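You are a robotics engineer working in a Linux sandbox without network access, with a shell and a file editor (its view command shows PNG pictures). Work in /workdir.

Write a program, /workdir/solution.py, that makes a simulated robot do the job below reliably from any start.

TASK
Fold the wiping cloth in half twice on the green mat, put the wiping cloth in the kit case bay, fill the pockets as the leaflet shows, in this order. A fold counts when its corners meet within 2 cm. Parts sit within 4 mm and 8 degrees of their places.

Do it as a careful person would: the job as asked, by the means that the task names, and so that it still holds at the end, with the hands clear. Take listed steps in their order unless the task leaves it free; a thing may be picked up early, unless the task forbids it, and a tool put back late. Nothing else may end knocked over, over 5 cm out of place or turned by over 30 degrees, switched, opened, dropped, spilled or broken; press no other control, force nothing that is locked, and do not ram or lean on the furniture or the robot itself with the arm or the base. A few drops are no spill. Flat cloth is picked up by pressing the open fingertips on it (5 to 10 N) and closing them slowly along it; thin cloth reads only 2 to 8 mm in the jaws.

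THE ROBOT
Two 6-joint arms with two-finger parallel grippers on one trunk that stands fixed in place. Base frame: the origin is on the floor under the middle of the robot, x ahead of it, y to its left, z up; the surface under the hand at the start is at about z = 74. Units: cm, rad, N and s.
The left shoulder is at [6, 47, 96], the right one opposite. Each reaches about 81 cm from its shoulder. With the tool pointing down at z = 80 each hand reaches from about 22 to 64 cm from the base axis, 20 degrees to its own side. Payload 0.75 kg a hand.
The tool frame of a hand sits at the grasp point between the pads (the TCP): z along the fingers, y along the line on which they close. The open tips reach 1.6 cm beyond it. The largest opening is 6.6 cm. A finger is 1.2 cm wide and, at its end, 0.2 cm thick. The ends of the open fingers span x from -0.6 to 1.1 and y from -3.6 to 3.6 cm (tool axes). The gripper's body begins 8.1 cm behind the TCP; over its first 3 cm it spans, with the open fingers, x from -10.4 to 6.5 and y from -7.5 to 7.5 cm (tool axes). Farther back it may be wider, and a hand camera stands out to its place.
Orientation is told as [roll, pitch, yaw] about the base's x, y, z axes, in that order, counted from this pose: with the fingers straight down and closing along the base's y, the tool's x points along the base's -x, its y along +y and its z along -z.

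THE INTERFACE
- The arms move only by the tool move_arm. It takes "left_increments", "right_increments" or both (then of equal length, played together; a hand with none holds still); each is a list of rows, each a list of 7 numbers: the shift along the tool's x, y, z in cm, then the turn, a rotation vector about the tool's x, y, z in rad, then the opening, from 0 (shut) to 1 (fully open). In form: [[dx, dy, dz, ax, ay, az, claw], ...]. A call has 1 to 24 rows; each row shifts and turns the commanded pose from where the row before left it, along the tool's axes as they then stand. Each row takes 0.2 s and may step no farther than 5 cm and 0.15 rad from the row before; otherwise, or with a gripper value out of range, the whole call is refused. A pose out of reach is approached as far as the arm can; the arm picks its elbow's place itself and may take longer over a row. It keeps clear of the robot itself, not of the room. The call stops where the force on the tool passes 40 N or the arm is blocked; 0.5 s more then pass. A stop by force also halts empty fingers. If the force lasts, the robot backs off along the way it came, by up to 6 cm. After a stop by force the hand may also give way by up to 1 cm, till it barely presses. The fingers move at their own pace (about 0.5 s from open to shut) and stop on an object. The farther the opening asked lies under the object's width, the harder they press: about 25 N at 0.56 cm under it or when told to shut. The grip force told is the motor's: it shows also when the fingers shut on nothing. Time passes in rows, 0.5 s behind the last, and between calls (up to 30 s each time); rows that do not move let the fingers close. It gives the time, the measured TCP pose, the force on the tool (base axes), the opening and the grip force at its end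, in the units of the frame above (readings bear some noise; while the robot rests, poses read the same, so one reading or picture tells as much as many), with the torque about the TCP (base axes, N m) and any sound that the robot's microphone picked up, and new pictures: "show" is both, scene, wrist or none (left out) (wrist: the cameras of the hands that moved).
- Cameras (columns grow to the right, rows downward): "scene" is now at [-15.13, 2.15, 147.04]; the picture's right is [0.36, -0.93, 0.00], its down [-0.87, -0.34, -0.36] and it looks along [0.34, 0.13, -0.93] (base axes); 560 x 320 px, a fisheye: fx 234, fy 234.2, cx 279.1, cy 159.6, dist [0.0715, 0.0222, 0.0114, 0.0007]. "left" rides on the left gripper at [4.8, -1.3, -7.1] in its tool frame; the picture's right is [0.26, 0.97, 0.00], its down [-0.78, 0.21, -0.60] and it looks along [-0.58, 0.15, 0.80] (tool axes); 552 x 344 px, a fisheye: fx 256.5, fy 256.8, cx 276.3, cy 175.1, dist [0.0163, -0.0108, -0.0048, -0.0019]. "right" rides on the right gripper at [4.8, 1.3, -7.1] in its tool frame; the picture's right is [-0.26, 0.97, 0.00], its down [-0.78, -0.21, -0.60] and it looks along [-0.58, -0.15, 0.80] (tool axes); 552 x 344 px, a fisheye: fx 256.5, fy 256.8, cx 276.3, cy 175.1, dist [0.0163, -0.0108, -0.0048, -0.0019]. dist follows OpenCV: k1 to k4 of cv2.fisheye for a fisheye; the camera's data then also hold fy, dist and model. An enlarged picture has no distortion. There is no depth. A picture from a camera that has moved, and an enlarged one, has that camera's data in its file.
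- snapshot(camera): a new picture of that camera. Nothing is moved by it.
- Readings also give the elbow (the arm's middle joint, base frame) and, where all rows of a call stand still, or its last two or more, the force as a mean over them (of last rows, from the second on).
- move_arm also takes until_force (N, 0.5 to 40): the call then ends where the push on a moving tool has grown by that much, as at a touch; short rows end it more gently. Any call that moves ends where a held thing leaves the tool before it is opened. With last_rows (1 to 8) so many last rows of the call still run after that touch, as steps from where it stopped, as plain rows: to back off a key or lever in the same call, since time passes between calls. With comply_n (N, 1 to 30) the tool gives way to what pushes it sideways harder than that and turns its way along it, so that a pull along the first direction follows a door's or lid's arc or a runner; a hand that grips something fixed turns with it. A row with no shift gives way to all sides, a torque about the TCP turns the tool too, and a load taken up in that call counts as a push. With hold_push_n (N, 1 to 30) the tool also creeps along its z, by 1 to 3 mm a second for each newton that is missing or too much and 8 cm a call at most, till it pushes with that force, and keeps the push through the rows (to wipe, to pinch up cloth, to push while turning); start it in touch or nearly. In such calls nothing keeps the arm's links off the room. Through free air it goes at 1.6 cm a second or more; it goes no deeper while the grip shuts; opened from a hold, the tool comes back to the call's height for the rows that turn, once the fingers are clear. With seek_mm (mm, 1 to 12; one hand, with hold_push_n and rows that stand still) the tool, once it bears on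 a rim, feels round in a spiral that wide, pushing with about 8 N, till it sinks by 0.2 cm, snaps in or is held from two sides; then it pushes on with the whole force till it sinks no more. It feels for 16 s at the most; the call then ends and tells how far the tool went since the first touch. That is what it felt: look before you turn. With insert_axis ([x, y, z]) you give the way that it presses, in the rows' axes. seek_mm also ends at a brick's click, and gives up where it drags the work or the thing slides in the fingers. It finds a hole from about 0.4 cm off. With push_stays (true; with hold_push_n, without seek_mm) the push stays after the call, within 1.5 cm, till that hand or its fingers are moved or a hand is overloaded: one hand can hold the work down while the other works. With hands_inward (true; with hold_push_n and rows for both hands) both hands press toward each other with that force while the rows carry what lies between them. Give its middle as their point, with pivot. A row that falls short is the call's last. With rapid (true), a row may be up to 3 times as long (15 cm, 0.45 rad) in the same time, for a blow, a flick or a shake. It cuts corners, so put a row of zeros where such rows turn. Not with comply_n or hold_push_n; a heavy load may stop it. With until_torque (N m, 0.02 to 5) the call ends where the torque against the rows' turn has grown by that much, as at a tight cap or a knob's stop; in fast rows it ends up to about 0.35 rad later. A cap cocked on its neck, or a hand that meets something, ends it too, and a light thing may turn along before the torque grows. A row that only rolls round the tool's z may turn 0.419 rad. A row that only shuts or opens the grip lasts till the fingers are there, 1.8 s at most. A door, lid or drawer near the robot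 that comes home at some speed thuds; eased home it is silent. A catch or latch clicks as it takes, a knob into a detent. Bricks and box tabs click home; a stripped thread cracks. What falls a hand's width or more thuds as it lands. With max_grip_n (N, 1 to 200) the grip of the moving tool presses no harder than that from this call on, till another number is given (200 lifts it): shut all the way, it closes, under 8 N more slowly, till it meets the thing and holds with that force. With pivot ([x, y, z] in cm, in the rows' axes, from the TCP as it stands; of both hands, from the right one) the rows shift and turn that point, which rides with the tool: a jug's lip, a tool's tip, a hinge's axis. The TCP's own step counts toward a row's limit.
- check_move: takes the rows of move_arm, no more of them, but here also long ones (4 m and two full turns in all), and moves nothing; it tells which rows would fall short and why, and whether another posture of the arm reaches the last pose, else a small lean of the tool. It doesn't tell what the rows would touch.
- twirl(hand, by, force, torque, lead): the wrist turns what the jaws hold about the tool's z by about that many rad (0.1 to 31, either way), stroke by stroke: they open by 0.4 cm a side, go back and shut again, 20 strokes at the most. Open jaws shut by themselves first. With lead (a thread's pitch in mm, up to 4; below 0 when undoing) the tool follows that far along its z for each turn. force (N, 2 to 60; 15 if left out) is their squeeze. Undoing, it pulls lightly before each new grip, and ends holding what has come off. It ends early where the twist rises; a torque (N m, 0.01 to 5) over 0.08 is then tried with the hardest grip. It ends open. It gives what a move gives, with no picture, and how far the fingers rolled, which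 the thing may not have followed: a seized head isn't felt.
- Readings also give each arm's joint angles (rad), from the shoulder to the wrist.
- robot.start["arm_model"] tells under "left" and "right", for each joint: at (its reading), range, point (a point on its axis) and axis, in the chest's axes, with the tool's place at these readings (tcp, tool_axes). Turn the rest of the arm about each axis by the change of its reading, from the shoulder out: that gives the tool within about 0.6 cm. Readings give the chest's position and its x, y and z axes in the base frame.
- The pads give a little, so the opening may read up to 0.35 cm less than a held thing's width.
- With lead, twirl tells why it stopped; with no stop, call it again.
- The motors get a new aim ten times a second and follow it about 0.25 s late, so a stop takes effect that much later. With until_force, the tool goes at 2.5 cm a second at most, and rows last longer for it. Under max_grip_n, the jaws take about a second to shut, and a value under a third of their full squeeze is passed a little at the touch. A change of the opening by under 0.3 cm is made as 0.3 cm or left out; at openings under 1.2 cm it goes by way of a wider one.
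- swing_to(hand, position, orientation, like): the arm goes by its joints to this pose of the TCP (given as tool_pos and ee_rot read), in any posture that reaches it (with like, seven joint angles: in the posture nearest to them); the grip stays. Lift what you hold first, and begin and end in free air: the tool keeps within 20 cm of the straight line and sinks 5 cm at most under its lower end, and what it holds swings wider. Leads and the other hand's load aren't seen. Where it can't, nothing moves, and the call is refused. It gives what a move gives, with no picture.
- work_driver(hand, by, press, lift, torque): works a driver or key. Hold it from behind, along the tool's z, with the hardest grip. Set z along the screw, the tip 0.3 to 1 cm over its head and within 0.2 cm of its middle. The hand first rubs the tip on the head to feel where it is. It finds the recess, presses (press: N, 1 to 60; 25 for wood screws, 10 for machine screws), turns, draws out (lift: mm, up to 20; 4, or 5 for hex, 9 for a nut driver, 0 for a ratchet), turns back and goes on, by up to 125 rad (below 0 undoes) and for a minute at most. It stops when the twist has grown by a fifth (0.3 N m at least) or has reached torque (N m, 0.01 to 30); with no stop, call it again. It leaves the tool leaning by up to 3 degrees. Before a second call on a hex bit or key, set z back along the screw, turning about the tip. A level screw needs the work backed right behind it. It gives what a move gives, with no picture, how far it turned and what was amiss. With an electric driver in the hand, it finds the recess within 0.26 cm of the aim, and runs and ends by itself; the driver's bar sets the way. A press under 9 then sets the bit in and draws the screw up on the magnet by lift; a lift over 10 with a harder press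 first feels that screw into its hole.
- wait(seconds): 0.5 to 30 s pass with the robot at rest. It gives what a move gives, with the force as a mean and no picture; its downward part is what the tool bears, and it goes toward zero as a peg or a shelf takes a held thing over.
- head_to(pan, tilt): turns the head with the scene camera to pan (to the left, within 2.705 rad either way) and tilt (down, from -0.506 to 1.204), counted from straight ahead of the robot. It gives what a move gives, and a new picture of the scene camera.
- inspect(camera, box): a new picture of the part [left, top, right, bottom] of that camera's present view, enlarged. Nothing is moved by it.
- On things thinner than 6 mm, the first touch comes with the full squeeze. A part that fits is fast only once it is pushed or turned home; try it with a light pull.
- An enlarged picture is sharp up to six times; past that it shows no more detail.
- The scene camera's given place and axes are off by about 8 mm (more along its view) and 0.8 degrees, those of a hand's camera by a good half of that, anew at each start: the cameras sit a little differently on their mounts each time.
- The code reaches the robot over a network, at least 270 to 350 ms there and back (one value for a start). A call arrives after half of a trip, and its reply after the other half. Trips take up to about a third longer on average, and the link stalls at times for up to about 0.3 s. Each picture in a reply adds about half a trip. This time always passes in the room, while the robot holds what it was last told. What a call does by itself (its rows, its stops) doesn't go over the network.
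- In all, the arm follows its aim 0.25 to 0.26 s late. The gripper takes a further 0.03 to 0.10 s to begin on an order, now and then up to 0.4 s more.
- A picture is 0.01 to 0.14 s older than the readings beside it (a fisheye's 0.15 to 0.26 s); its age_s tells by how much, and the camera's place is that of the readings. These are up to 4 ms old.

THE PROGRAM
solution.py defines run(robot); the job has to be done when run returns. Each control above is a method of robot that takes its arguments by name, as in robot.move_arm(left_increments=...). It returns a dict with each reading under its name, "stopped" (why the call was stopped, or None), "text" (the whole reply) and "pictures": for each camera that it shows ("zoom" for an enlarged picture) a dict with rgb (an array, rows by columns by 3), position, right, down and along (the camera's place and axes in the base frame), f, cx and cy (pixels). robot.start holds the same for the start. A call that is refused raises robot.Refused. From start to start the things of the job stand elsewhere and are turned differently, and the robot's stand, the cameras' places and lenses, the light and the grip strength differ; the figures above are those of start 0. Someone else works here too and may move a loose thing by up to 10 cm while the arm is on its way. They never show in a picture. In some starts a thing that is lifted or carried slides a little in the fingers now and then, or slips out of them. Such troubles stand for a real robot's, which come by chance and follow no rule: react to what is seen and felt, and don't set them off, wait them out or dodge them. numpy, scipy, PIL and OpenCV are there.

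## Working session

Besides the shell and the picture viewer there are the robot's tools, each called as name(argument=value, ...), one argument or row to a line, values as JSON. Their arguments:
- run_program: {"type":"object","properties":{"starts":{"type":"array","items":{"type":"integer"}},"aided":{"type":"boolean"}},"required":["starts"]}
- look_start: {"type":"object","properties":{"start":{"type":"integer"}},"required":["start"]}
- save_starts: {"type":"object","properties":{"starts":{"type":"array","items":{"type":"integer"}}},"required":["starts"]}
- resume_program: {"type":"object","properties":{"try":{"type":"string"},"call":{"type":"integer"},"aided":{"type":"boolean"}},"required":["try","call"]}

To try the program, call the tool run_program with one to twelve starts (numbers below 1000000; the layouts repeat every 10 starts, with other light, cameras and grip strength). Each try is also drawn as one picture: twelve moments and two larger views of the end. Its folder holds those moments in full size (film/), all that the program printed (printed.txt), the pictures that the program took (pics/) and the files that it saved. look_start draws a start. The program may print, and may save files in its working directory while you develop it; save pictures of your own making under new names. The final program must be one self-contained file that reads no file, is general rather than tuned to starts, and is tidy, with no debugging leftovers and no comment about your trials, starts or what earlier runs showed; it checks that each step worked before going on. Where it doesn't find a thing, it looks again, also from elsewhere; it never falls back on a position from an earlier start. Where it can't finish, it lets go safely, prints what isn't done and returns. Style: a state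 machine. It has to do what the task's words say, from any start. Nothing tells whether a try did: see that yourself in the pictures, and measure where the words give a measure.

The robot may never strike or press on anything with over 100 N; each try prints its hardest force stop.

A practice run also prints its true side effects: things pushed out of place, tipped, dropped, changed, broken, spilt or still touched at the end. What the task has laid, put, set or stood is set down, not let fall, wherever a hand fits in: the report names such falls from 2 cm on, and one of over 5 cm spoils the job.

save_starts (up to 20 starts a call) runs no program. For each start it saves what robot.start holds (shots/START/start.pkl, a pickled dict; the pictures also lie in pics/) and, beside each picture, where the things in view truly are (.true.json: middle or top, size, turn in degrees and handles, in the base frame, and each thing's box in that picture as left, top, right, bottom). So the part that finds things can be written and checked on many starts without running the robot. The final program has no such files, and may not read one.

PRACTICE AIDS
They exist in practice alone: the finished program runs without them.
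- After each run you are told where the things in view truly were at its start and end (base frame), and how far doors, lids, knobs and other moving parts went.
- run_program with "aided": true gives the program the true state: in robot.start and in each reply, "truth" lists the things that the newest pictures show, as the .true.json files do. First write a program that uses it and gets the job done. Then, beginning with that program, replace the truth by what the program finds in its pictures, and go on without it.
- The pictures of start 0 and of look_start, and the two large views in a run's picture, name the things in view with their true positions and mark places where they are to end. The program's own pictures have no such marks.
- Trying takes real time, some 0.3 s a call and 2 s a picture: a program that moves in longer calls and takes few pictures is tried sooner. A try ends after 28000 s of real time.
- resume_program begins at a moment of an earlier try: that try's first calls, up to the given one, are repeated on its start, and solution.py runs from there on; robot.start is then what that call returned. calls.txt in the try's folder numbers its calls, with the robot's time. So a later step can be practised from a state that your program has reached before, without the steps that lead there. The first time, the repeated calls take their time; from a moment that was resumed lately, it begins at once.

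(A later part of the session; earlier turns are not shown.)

```bash
cd /workdir; cat src/70_moves.py dev/p1.py dev/base.py dev/spy.py dev/load.py dev/build.sh dev/kp.py dev/dry.py
```

```text
# ---------------------------------------------------------------- finding parts and pockets

def silhouette(view, part, pose):
    mask = np.zeros(view.rgb.shape[:2], np.uint8)
    cv2.fillConvexPoly(mask, cv2.convexHull(view.project(placed(part.hull(), pose)).astype(np.int32)), 1)
    return mask > 0


def find_parts(rig, parts, centre, length, width):
    """Looks for standing parts in this patch of the table with the scene camera. Returns those that it found."""
    view = rig.zoom(np.r_[rectangle(centre, 0, length, width), rectangle(centre + UP * 10, 0, length, width)])
    matcher = Matcher(view, centre, 0.15)
    grid = level_grid(centre, 0, length + 4, width + 4, 0.4)
    candidates = [(score, part, pose) for part in parts for score, pose in spot_part(matcher, part, grid)]
    found, taken = [], np.zeros(view.rgb.shape[:2], bool)
    for score, part, pose in sorted(candidates, key=lambda each: -each[0]):
        mask = silhouette(view, part, pose)
        if score > 0.42 and part not in found and (mask & taken).sum() < 0.6 * mask.sum():
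            part.pose = matcher.fit(part, pose, sliding(0.4, 0.2))[0]
            found.append(part)
            taken |= mask
    return found


def find_case(rig, case, parts):
    """Finds the case with the scene camera."""
    centre = np.array([46.0, -33.0, TABLE])
    view = rig.zoom(rectangle(centre + UP * 2, 0, 52, 52))
    case.pose = case.spot(view, centre)
    return fit_case(Matcher(view, centre, 0.1), case, parts, sliding(1.0, 0.05), (0.9, 0.5, 0.25, 0.12))


def fit_case(matcher, case, covers, freedoms, reaches):
    """Fits the case's pose to the edges that these (part, pose) pairs leave in view."""
    points, tangents = case.outline()
    world, eye = placed(points, case.pose), matcher.view.pose.p
    shown = matcher.pick(matcher.roots, world)[1]
    for part, pose in covers:
        shown &= ~part.hides(seen_from(pose, world) * [0.85, 0.85, 1], seen_from(pose, eye))
    case.pose, agreement = matcher.refine(lambda _: (points[shown], tangents[shown]), case.pose, freedoms, reaches)
    return agreement


def sight(rig, arm, part):
    """Measures a standing part's pose with the hand's camera. False if it is not where it was."""
    view = rig.zoom(np.concatenate(placed(part.hull(), part.pose) + shifts_within(2, 2)[:, None]), arm)
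    matcher = Matcher(view, part.pose.p + UP * part.hold, 0.08)
    turns = np.linspace(-0.2, 0.2, 5) if part.sides else [0.0]
    score, pose = matcher.search(part, [Pose(part.pose.p, rz(yaw) @ part.pose.R) for yaw in turns], shifts_within(2, 0.12))
    pose, agreement = matcher.fit(part, pose, sliding(0.5, 0.2, 0.3))
    mark(rig, 'sight', part, score, agreement, pose.p - part.pose.p)
    if score < 0.42 or agreement < 0.5:
        return False
    part.pose = pose
    return True


def held_pose(rig, arm, part, held, wide=True):
    """The part's pose in the tool's frame, as the hand's camera shows it, and the matcher of that picture."""
    tool = arm.pose
    view = rig.zoom(placed(part.hull() * [1.7, 1.7, 1.2] - UP * 1.2, composed(tool, held)), arm)
    tool = arm.tool_in(view)
    matcher = Matcher(view, tool.p, 0.04)
    pose, score = composed(tool, held), 1
    if wide:
        poses = [composed(Pose(tool.p, tool.R @ ry(angle)), held) for angle in np.linspace(-0.2, 0.2, 9)]
        score, pose = matcher.search(part, poses, shifts_within(0.8, 0.1, tool.R.T[::2]))
    pose, agreement = matcher.fit(part, pose, np.diag([0.3, 0.3, 0.3, 0.05, 0.05, 0.05]))
    new = relative(tool, pose)
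    mark(rig, 'held', part, score, agreement, new.p, new.p - held.p, np.degrees(turn_of(new.R @ held.R.T)))
    return new, matcher


# ---------------------------------------------------------------- handling parts

def rest(rig, arm):
    """Takes the hand up and to its own side, out of the way of the other hand and of the scene camera."""
    rig.move({arm: arm.swing(arm.upright([26, 60 * arm.side, 102], 0.3 * arm.side))})


def inverted(pose):
    return relative(pose, Pose(STILL, np.eye(3)))


def width_in(part, grip):
    return part.width(unit(at(grip.R[:, 1], 0)))


def take(rig, arm, part, grip):
    """Picks the part up. Returns its pose in the tool's frame, or None."""
    width = width_in(part, grip)
    tool = composed(part.pose, grip)
    rig.move({arm: arm.swing(backed(tool, SAFE_HEIGHT + 5)) + [backed(tool)]}, still=2,
             opening=min(width + TAKING_ROOM, FULL_GAP))
    if not sight(rig, arm, part):
        return None
    tool = composed(part.pose, grip)
    top = placed(part.hull(), part.pose)[:, 2].max()
    err = lambda: ((arm.pose.p - tool.p) @ tool.R, np.degrees(turn_of(tool.R.T @ arm.pose.R)).round(1))
    rig.move({arm: [backed(tool, top + 2)]}, step=2, still=1); note('   above', *err())
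    rig.move({arm: [backed(tool, top + 0.3)]}, step=1, still=1); note('   top', *err())
    rig.move({arm: [tool]}, step=1, still=1); note('   at', *err())
    rig.settle({arm: tool}, 0.25, 2); note('   settled', *err())
    rig.grip([arm], [width + 0.6, 0, 0, 0])
    note('   gap', arm.gap, width, arm.squeeze, *err())
    if abs(arm.gap - width) > 0.6:
        return None
    held = relative(arm.pose, part.pose)
    return Pose(held.p * [1, 0, 1], held.R)


def release(rig, arm, opening):
    rig.grip([arm], [arm.gap + 0.6, opening, opening])
    rig.move({arm: [backed(arm.pose, SAFE_HEIGHT)]}, step=1.2)
    rig.move({arm: [backed(arm.pose, SAFE_HEIGHT + 6)]})


def set_down(rig, arm, part, held, end):
    """Lowers the part until it stands, and lets go."""
    foot = composed(end, held)
    end = composed(Pose(at(foot.p, TABLE), rz(heading(foot.R[:, 0]))), inverted(held))
    for height, step in ((1.6, 1.5), (0.7, 0.5), (0.2, 0.3)):
        rig.move({arm: [raised(end, height)]}, step, still=1)
    z = arm.pose.p[2] - end.p[2]
    rig.grip([arm], [0.0] * 6, hold_push_n=2, **downward([arm]))
    part.pose = composed(arm.pose, held)
    note('   down', round(z, 2), part.pose.p, np.degrees(part.pose.R[:2, 2]), arm.force)
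    part.pose = Pose(at(part.pose.p, TABLE), rz(heading(part.pose.R[:, 0])))
    release(rig, arm, min(arm.gap + TAKING_ROOM, FULL_GAP))
NAMES=['air duster can','swab tube','solvent bottle','grease stick','wipes box','ferrule cleaner','eye loupe','dust cap pot']
STATE={}
def mark(rig,tag,part=None,*a):
    n=len(rig.robot.log); k=NAMES.index(part.name) if part else ''
    note('##',n,'%s%s'%(tag,k),*[round(x,2) if isinstance(x,float) else x for x in a])
def keep(rig,**k):
    STATE[len(rig.robot.log)]={a:tuple(b) for a,b in k.items()}; pickle.dump(STATE,open('state.pkl','wb'))
def tr(part):
    t=TRUTH[part.name]; return t['centre'],t['tilt'],t['foot_top_z']
def insert(rig,part,held,case,seated,end):
    arm=rig.right; v=NO//10%3
    spin=relative(case.pose,composed(end,held)).R; yaw=heading(spin[:,0])
    if part.sides: yaw=np.round(yaw/np.pi)*np.pi
    def goal(h,off=STILL): return composed(composed(case.pose,Pose(part.pocket+UP*(case.FOAM+h),rz(yaw))),inverted(held))._replace() if off is STILL else Pose(goal(h).p+off,goal(h).R)
    def miss():
        f=relative(case.pose,composed(arm.pose,held)); return (f.p-part.pocket-UP*case.FOAM),np.degrees([*f.R[:2,2],wrap(heading(f.R[:,0])-yaw)]).round(1)
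    def shift(h,step=.4):
        f=composed(arm.pose,held).p; rig.move({arm:[Pose(arm.pose.p+case.mouth(part)+UP*h-f,arm.pose.R)]},step,still=2)
    def covers(tool): return [(part,composed(tool,held))]+[(o,composed(case.pose,Pose(o.pocket+UP*case.FLOOR,np.eye(3)))) for o in seated]
    def about_pocket(s,r):
        m=case.mouth(part)-case.pose.p
        return [np.r_[-np.cross(w,m),w] for w in np.diag(r)]+[np.r_[x,0,0,0] for x in np.eye(3)*s]
    old=case.pose; m0=case.mouth(part)
    view=rig.snapshot(arm); keep(rig,held=held,case=case.pose)
    ag=fit_case(Matcher(view,m0,.08),case,covers(arm.tool_in(view)),about_pocket(.7,[.01,.01,.03]),(.9,.5,.25,.12))
    mark(rig,'case',part,ag,case.mouth(part)-m0,np.degrees(turn_of(case.pose.R@old.R.T)))
    side=left_of(toward(arm.bearing(m0)))*.12
    rig.move({arm:[goal(4.5,side*8)]},1.5,still=1); note('   4.5',*miss())
    rig.move({arm:[goal(2.2,side*3)]},.8,still=2); note('   2.2',*miss())
    def both(tag):
        nonlocal held
        held,mt=held_pose(rig,arm,part,held,tag=='lookA'); keep(rig,held=held,case=case.pose); m0=case.mouth(part); old=case.pose
        view=rig.zoom(rectangle(m0,heading(case.pose.R[:,0]),14,14),arm)
        ag=fit_case(Matcher(view,m0,.05),case,covers(arm.tool_in(view)),about_pocket(.3,[.01,.01,.02]),(.4,.2,.1,.06)); keep(rig,held=held,case=case.pose)
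        mark(rig,tag,part,ag,case.mouth(part)-m0,np.degrees(turn_of(case.pose.R@old.R.T)),'miss',*miss())
    both('lookA')
    rig.move({arm:[goal(1.4,side)]},.5,still=2); note('   1.4',*miss())
    shift(.9); note('   0.9',*miss()); shift(.6); note('   0.6',*miss())
    both('lookB')
    for k in range(4):
        shift(.45-.1*k); note('   fine',*miss())
        if norm(miss()[0][:2])<.05: break
    shift(0,.2); note('   0',*miss())
    axis=dict(insert_axis=[float(x) for x in arm.aim.T@-UP])
    rig.grip([arm],[0.]*6,hold_push_n=3,**axis); note('   push',*miss(),arm.force)
    first=miss()[0][2]<-.7
    if not first:
        held,_=held_pose(rig,arm,part,held); keep(rig,held=held,case=case.pose); note('   stuck',*miss())
        r=rig.call('move_arm',right_increments=[[0,0,0,0,0,0,0]]*4,hold_push_n=[3,6,10][v],seek_mm=4,**axis); note('   seek',r['text'].split('\n')[0:3],*miss())
    for k in range(3):
        z=miss()[0][2]
        if z<-3 or z>-.5: break
        rig.grip([arm],[0.]*8,hold_push_n=5,**axis); note('   push',*miss(),arm.force)
        if miss()[0][2]>z-.1: break
    held,_=held_pose(rig,arm,part,held); keep(rig,held=held,case=case.pose); note('   in',*miss())
    z=miss()[0][2]
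    if z>-.5:
        rig.move({arm:[raised(arm.pose,11)]},2); return first,False
    release(rig,arm,min(arm.gap+LEAVING_ROOM,FULL_GAP))
    rig.zoom(rectangle(case.mouth(part),0,10,10),arm); mark(rig,'done',part,*tr(part))
    return first,True
def main(robot):
    rig=Rig(robot); mat=survey(rig); L,R=rig.arms; parts=kit_parts(); case=Case(parts); seated=[]; left=list(parts); res=[]
    rest(rig,L); rest(rig,R)
    rig.aim_head(-.3,.8); note('case',find_case(rig,case,[]),case.pose.p,TRUTH['kit case']['centre'])
    rig.aim_head(.6,.8)
    for part in parts:
        found=find_parts(rig,left,np.array([49,40,74.]),62,46); mark(rig,'scene',part,len(found),len(left))
        if part not in found: res.append('unseen'); left.remove(part); continue
        note('   seen',part.pose.p,*tr(part)); left.remove(part)
        for o in seated: o.pose=composed(case.pose,Pose(o.pocket+UP*case.FLOOR,np.eye(3)))
        blocks=[part_block(o) for o in parts if o is not part and o.pose]+room_blocks(case)
        S=np.array([34,0,74.]); S=Pose(S,rz(R.bearing(S)+np.pi/2))
        plan=plan_transfer(L,part,S,blocks,[case_block(case)])
        if not plan: res.append('noplan'); continue
        held=take(rig,L,part,plan.grip)
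        if not held: res.append('noL'); release(rig,L,6.6); rest(rig,L); continue
        rig.move({L:[plan.path[0]]},1.5,still=1); rig.settle({L:plan.path[0]},1,1)
        held,_=held_pose(rig,L,part,held); keep(rig,held=held)
        ok=rig.move({L:plan.path[1:]},2.5,still=1)
        if L.gap<1: res.append('lostL'); rig.snapshot(L); release(rig,L,6.6); rest(rig,L); continue
        held,_=held_pose(rig,L,part,held); keep(rig,held=held)
        set_down(rig,L,part,held,plan.end); rest(rig,L)
        goal=composed(case.pose,Pose(part.pocket+UP*case.FLOOR,np.eye(3)))
        plan=plan_transfer(R,part,goal,blocks,[case_block(case)])
        if not plan: res.append('noplanR'); break
        held=take(rig,R,part,plan.grip); note('   staged',*tr(part))
        if not held: res.append('noR'); release(rig,R,6.6); rest(rig,R); continue
        rig.move({R:[plan.path[0]]},1.5,still=1); rig.settle({R:plan.path[0]},1,1)
        held,_=held_pose(rig,R,part,held); keep(rig,held=held)
        rig.move({R:plan.path[1:]},2.5,still=2)
        if R.gap<1: res.append('lostR'); rig.snapshot(R); release(rig,R,6.6); rest(rig,R); continue
        first,ok=insert(rig,part,held,case,seated,plan.end); res.append('ok' if first else 'seek' if ok else 'FAIL')
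        if ok: seated.append(part)
        else:
            bay=composed(case.pose,Pose(np.array([-9+6*(len(res)%4),-5-5*(len(res)//5),0]),np.eye(3))).p
            end=Pose(R.pose.p+at(bay-composed(R.pose,held).p,0),R.pose.R); rig.move({R:[end]}); set_down(rig,R,part,held,end)
        rest(rig,R)
    note('RES',res); print(res)
OPT={}
def survey(rig):
    rig.move({a:[a.upright([30,45*a.side,106],0)] for a in rig.arms})
    rig.aim_head(0,0.8)
    sc=rig.zoom(rectangle(np.array([46,4,74.]),0,56,62)); mat=find_mat(sc); V=[]
    for dx,dy,z,yaw,lean in ((-14,16,100,0,0),(-16,16,89,0,0),(-6,16,92,.7,.55),(0,17,92,2.6,0),(0,26,97,2.0,0),(-14,17,89,1.5,0)):
        rig.move({a:[a.upright(at(mat,z)+[dx,dy*a.side,0],-yaw*a.side,lean)] for a in rig.arms},still=3)
        V+=[(a,rig.snapshot(a)) for a in rig.arms]
    mat,ag=calibrate_arms(rig,mat,V); ag2=calibrate_scene(rig,mat,sc)
    note('mat',mat*[1,1,57.3],ag,ag2,'rise',rig.left.rise,'dq',*[np.degrees(a.error[6:]) for a in rig.arms])
    pickle.dump((mat,rig.scene_error,[(a.error,a.rise) for a in rig.arms]),open('cal.pkl','wb'))
    return mat
def spread(C):
    D=norm(C[:,None]-C[None]); E=norm((C[:,None]-C[None])[...,:2])
    return 'pairs %s diag %s xy %.1f'%(np.array([D[0,3],D[1,2],D[0,1],D[2,3]]).round(1),np.array([D[0,2],D[1,3]]).round(1),E.max())
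def tell(rig,tag):
    t=TRUTH['wiping cloth']; C=np.array(t['own_corners'])
    note('##',len(rig.robot.log),tag,t['own_corners'],t['lies_open'],t['top_z'],spread(C)); return C
def look(rig,tag,c,w=40):
    rig.zoom(rectangle(at(c,75),0,w,w)); return tell(rig,tag)
def rel(C,yaw=0): return ((C-at(C.mean(0),74))@rz(yaw)).round(1).tolist()
def true_bay():
    B=np.array(TRUTH['kit case bay']['top']); k=(B-TRUTH['kit case']['centre'])*[1,1,0]; ax=unit(left_of(k))
    to=min([ax,-ax,unit(k),-unit(k)],key=lambda x:abs(wrap(heading(x)+1.571))); return B,to,12.2 if abs(to@ax)>.5 else 9.7
def first(rig,mat,Y):
    park(rig); c=Cloth(rig,mat,54); tell(rig,'start'); note('seen',c.centre,c.length,c.width,c.area)
    goal=np.array([42.,(Y+c.centre[1])/2,0])
    if not fold_by_hanging(rig,c,goal): return
    c=Cloth(rig,goal,44); C=tell(rig,'fold1'); note('MISS1',(C[3]-C[0])[:2].round(1),(C[2]-C[1])[:2].round(1))
    y=c.axis(LEFT); x=-left_of(y); goal=np.array([43.2,Y,0])
    slide(rig,{a:c.centre+y*a.side*OPT['arm']+x*a.side*OPT['leadin'] for a in rig.arms},c.centre,goal,-heading(y)-OPT['over'],.3)
    c=Cloth(rig,goal,44); C=tell(rig,'turned'); note('MISS1',(C[3]-C[0])[:2].round(1),(C[2]-C[1])[:2].round(1),'len',norm(C[0]-C[1]).round(1),norm(C[2]-C[3]).round(1),heading(c.axis(AHEAD)).round(2))
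    return c
def second(rig,c,mat):
    p=at([46,c.centre[1]],0)
    if not fold_by_turning(rig,c,53-.4*(c.centre[1]-5)): return
    c=Cloth(rig,p,32,.4); C=tell(rig,'fold2'); note('MISS2',rel(C),spread(C),'off',(C[[1,2]].mean(0)-C[[0,3]].mean(0)).round(1)); return c if c.length<21 else None
def third(rig,c):
    B,to,half=true_bay(); goal=at(B-to*(half+26.3),0)
    goal+=left_of(to)*(np.clip(goal[0],35,47)-goal[0])
    twist(rig,c.centre,goal,wrap(heading(to)-heading(c.axis(-AHEAD))))
    c=Cloth(rig,goal,32,.4); C=tell(rig,'twisted'); note('MISST',rel(C,heading(to)),spread(C),wrap(heading(to)-heading(c.axis(to))).round(2),(c.centre-goal).round(1))
    B,to,half=true_bay()
    draw_into_bay(rig,c,B,to,half); C=look(rig,'bay',B,36); note('MISS3',rel(C,heading(to)),spread(C),TRUTH['wiping cloth']['lies_open'],'case',(true_bay()[0]-B).round(1))


import os, pickle, time, traceback
np.set_printoptions(precision=2, suppress=True, linewidth=220)
_out = []
def note(*a):
    if not _out: _out.append(open('log.txt', 'w', buffering=1))
    print(*a, file=_out[0])
TRUTH = {}
NO = int(os.getcwd().split('start')[-1].split('_')[0]) if 'start' in os.getcwd() else 0
class Spy:
    def __init__(s, robot):
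        s._r = robot; s.start = robot.start; s.Refused = robot.Refused; s.log = []; s._upd(robot.start); s.t0 = time.time()
        pickle.dump(robot.start, open('start.pkl', 'wb'))
    def _upd(s, r):
        for t in r.get('truth') or []: TRUTH[t['name']] = t
    def __getattr__(s, name):
        def f(**kw):
            t = time.time(); r = getattr(s._r, name)(**kw); s._upd(r)
            s.log.append(dict(n=len(s.log) + 1, name=name, kw=kw, wall=time.time() - t, r={k: v for k, v in r.items() if k != 'pictures'},
                              pics={c: {a: b for a, b in p.items() if a != 'rgb'} for c, p in (r.get('pictures') or {}).items()}))
            if r.get('stopped') or 'out of reach' in r['text']:
                note('   !!', len(s.log), name, r.get('stopped'), [l for l in r['text'].split('\n') if 'out of reach' in l])
            return r
        return f
    def save(s): pickle.dump(s.log, open('log.pkl', 'wb'))
def state(rig, tag, arms=None):
    for a in arms or rig.arms:
        P = a.pose
        note(len(rig.robot.log), tag, a.name[0], P.p, 'tilt', np.degrees(P.R[:2, 2]).round(1), 'F', a.force, 'Tx %.2f' % (P.R.T @ a.torque)[0], 'gap', a.gap, a.squeeze)
def run(robot):
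    spy = Spy(robot)
    try: main(spy)
    except Exception: note(traceback.format_exc()); print(traceback.format_exc()[-600:])
    finally: spy.save(); note('wall', time.time() - spy.t0)
import pickle,json,glob,os,sys,cv2,numpy as np
G={}; exec(''.join(open(f).read() for f in sorted(glob.glob('/workdir/src/[1-8]*.py'))),G); globals().update(G)
np.set_printoptions(precision=2,suppress=True,linewidth=220)
class Run:
    def __init__(s,name):
        s.d='/workdir/runs/'+name+'/'; s.start=pickle.load(open(s.d+'start.pkl','rb')); s.log=pickle.load(open(s.d+'log.pkl','rb'))
        s.rig=Rig(s); s.mat,s.rig.scene_error,E=pickle.load(open(s.d+'cal.pkl','rb'))
        for a,(e,r) in zip(s.rig.arms,E): a.error,a.rise=e,r
        files=sorted(f for f in glob.glob(s.d+'pics/*.png') if not os.path.basename(f).startswith('000')); s.pics=[]
        for e in s.log:
            for c,p in e['pics'].items():
                if files: s.pics.append((e,c,p,files.pop(0)))
    def view(s,k):
        e,c,p,f=s.pics[k]; cam=e['kw'].get('camera',c); arm={a.name:a for a in s.rig.arms}.get(cam)
        return s.rig.corrected(View(dict(p,rgb=cv2.imread(f)[:,:,::-1])),arm)
    def truth(s,k): return {t['name']:t for t in s.pics[k][0]['r'].get('truth') or []}
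    def zooms(s): return [k for k,p in enumerate(s.pics) if p[1]=='zoom']
import re
NAMES=['air duster can','swab tube','solvent bottle','grease stick','wipes box','ferrule cleaner','eye loupe','dust cap pot']
def tagged(r,tag,off=0):
    T={m[1]:int(m[0]) for m in re.findall(r'## (\d+) (\S+)',open(r.d+'log.txt').read())}
    ks=[k for k,p in enumerate(r.pics) if p[0]['n']==T.get(tag)]
    return ks[0]+off if ks else None
def runs(g): return [Run(os.path.basename(d)) for d in sorted(glob.glob('/workdir/runs/'+g)) if os.path.exists(d+'/log.pkl')]
def alltruth(r,n=1e9):
    T={}
    for rep in [r.start]+[e['r'] for e in r.log if e['n']<=n]: T.update({t['name']:t for t in rep.get('truth') or []})
    return T
def bgr(v): return np.ascontiguousarray(np.clip(v.rgb[...,::-1],0,255).astype(np.uint8))
def dots(im,px,col=(0,0,255),r=1):
    for p in np.asarray(px).reshape(-1,2):
        if abs(p).max()<3000: cv2.circle(im,(int(round(p[0]*8)),int(round(p[1]*8))),int(r*8),col,-1,cv2.LINE_AA,3)
    return im
def grid(ims,cols,out='/workdir/view/a.png',size=None):
    ims=[cv2.resize(i,(size,int(size*i.shape[0]/i.shape[1])),interpolation=cv2.INTER_AREA) if size else i for i in ims]
    h=max(i.shape[0] for i in ims); w=max(i.shape[1] for i in ims)
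    ims=[np.pad(i,((0,h-i.shape[0]),(0,w-i.shape[1]),(0,0))) for i in ims]
    while len(ims)%cols: ims.append(ims[0]*0)
    cv2.imwrite(out,np.vstack([np.hstack(ims[i:i+cols]) for i in range(0,len(ims),cols)]))
def label(im,t,y=16): cv2.putText(im,str(t),(3,y),0,.55,(0,0,255),1,cv2.LINE_AA); return im
#!/bin/bash
cd /workdir; cat src/[1-8]*.py dev/spy.py "$@" > solution.py; python3 -m py_compile solution.py && echo built
exec(open('/workdir/dev/dry.py').read())
import json,glob,traceback
for no in map(int,sys.argv[1:]):
    T={}
    for f in sorted(glob.glob(f'/workdir/shots/{no}/pics/*.true.json')):
        d=json.load(open(f)); T.update({t['name']:t for t in (d if isinstance(d,list) else d['things'])})
    rig,bad=dry(no,None); G['TRUTH'].update(T); G['Rig']=lambda r:rig; G['note']=lambda *a:None; G['keep']=lambda *a,**k:None
    rig.zoom=rig.snapshot=lambda *a:rig.right.whole; rig.aim_head=lambda *a:None; G['survey']=lambda r:np.array(T['green mat']['top'])*[1,1,0]
    def fp(rig,ps,*a):
        for p in ps: p.pose=Pose(at(T[p.name]['centre'],74),rz(np.radians(T[p.name]['yaw'])))
        return list(ps)
    def fc(rig,C,*a): C.pose=Pose(at(T['kit case']['centre'],74),rz(np.radians(T['kit case']['yaw'])))
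    G['find_parts']=fp; G['find_case']=fc; G['fit_case']=lambda *a:1.; G['Matcher']=lambda *a:None
    def si(rig,arm,part): si.p=part; return True
    G['sight']=si; G['held_pose']=lambda rig,arm,part,held,w=1:(held,None)
    play0=rig.play
    def play(rows,**o):
        if 'hold_push_n' in o and rig.right in rows: rows={rig.right:[(-UP*1.6,STILL,0.)]}
        r=play0(rows,**o)
        for a in rows:
            if a.opening==0: a.gap=si.p.width(unit(at(si.p.pose.R.T@a.pose.R[:,1],0))) if a.gap<1 and not hasattr(a,'w') else a.w; a.w=a.gap
            elif hasattr(a,'w'): del a.w
        return r
    rig.play=play
    try: G['main'](None)
    except Exception: print(no,traceback.format_exc()[-500:])
    seen=set()
    for b in bad:
        if (b[0],b[1]//4) not in seen: print(no,b); seen.add((b[0],b[1]//4))
"kinematic dry run of solution.py with a fake robot and a fake cloth"
import pickle,sys,os,numpy as np
os.makedirs('/tmp/dry',exist_ok=True); os.chdir('/tmp/dry')
G={}; exec(open('/workdir/solution.py').read(),G); globals().update(G)
LIM=np.array([[-3.05,3.05],[-1.8,1.22],[.04,3.1],[-3.05,3.05],[-1.83,2.19],[-3.05,3.05]])
def margin(a,g):
    q=a.inverse(g); return min((q-LIM[:,0]).min(),(LIM[:,1]-q).min(),(q[4]-.2),(60.3-norm(g.p-g.R[:,2]*a.HAND-a.shoulder))/10)
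def dry(no,hook):
    st=pickle.load(open('/workdir/shots/%d/start.pkl'%(no%10),'rb'))
    class F: start=st; log=[]
    rig=Rig(F()); bad=[]
    def play(rows,**o):
        for a,rs in rows.items():
            p,R=a.read
            for s,w,g in rs:
                p,R=p+s,turn(w)@R; m=margin(a,Pose(p,R))
                if m<.02: bad.append((a.name,len(F.log),p.round(0).tolist(),a.inverse(Pose(p,R)).round(1).tolist()))
            a.read=Pose(p,R); a.aim=R; a.opening=g; a.gap=max(g,.2)
        F.log.append(1); return True
    rig.play=play; return rig,bad
```

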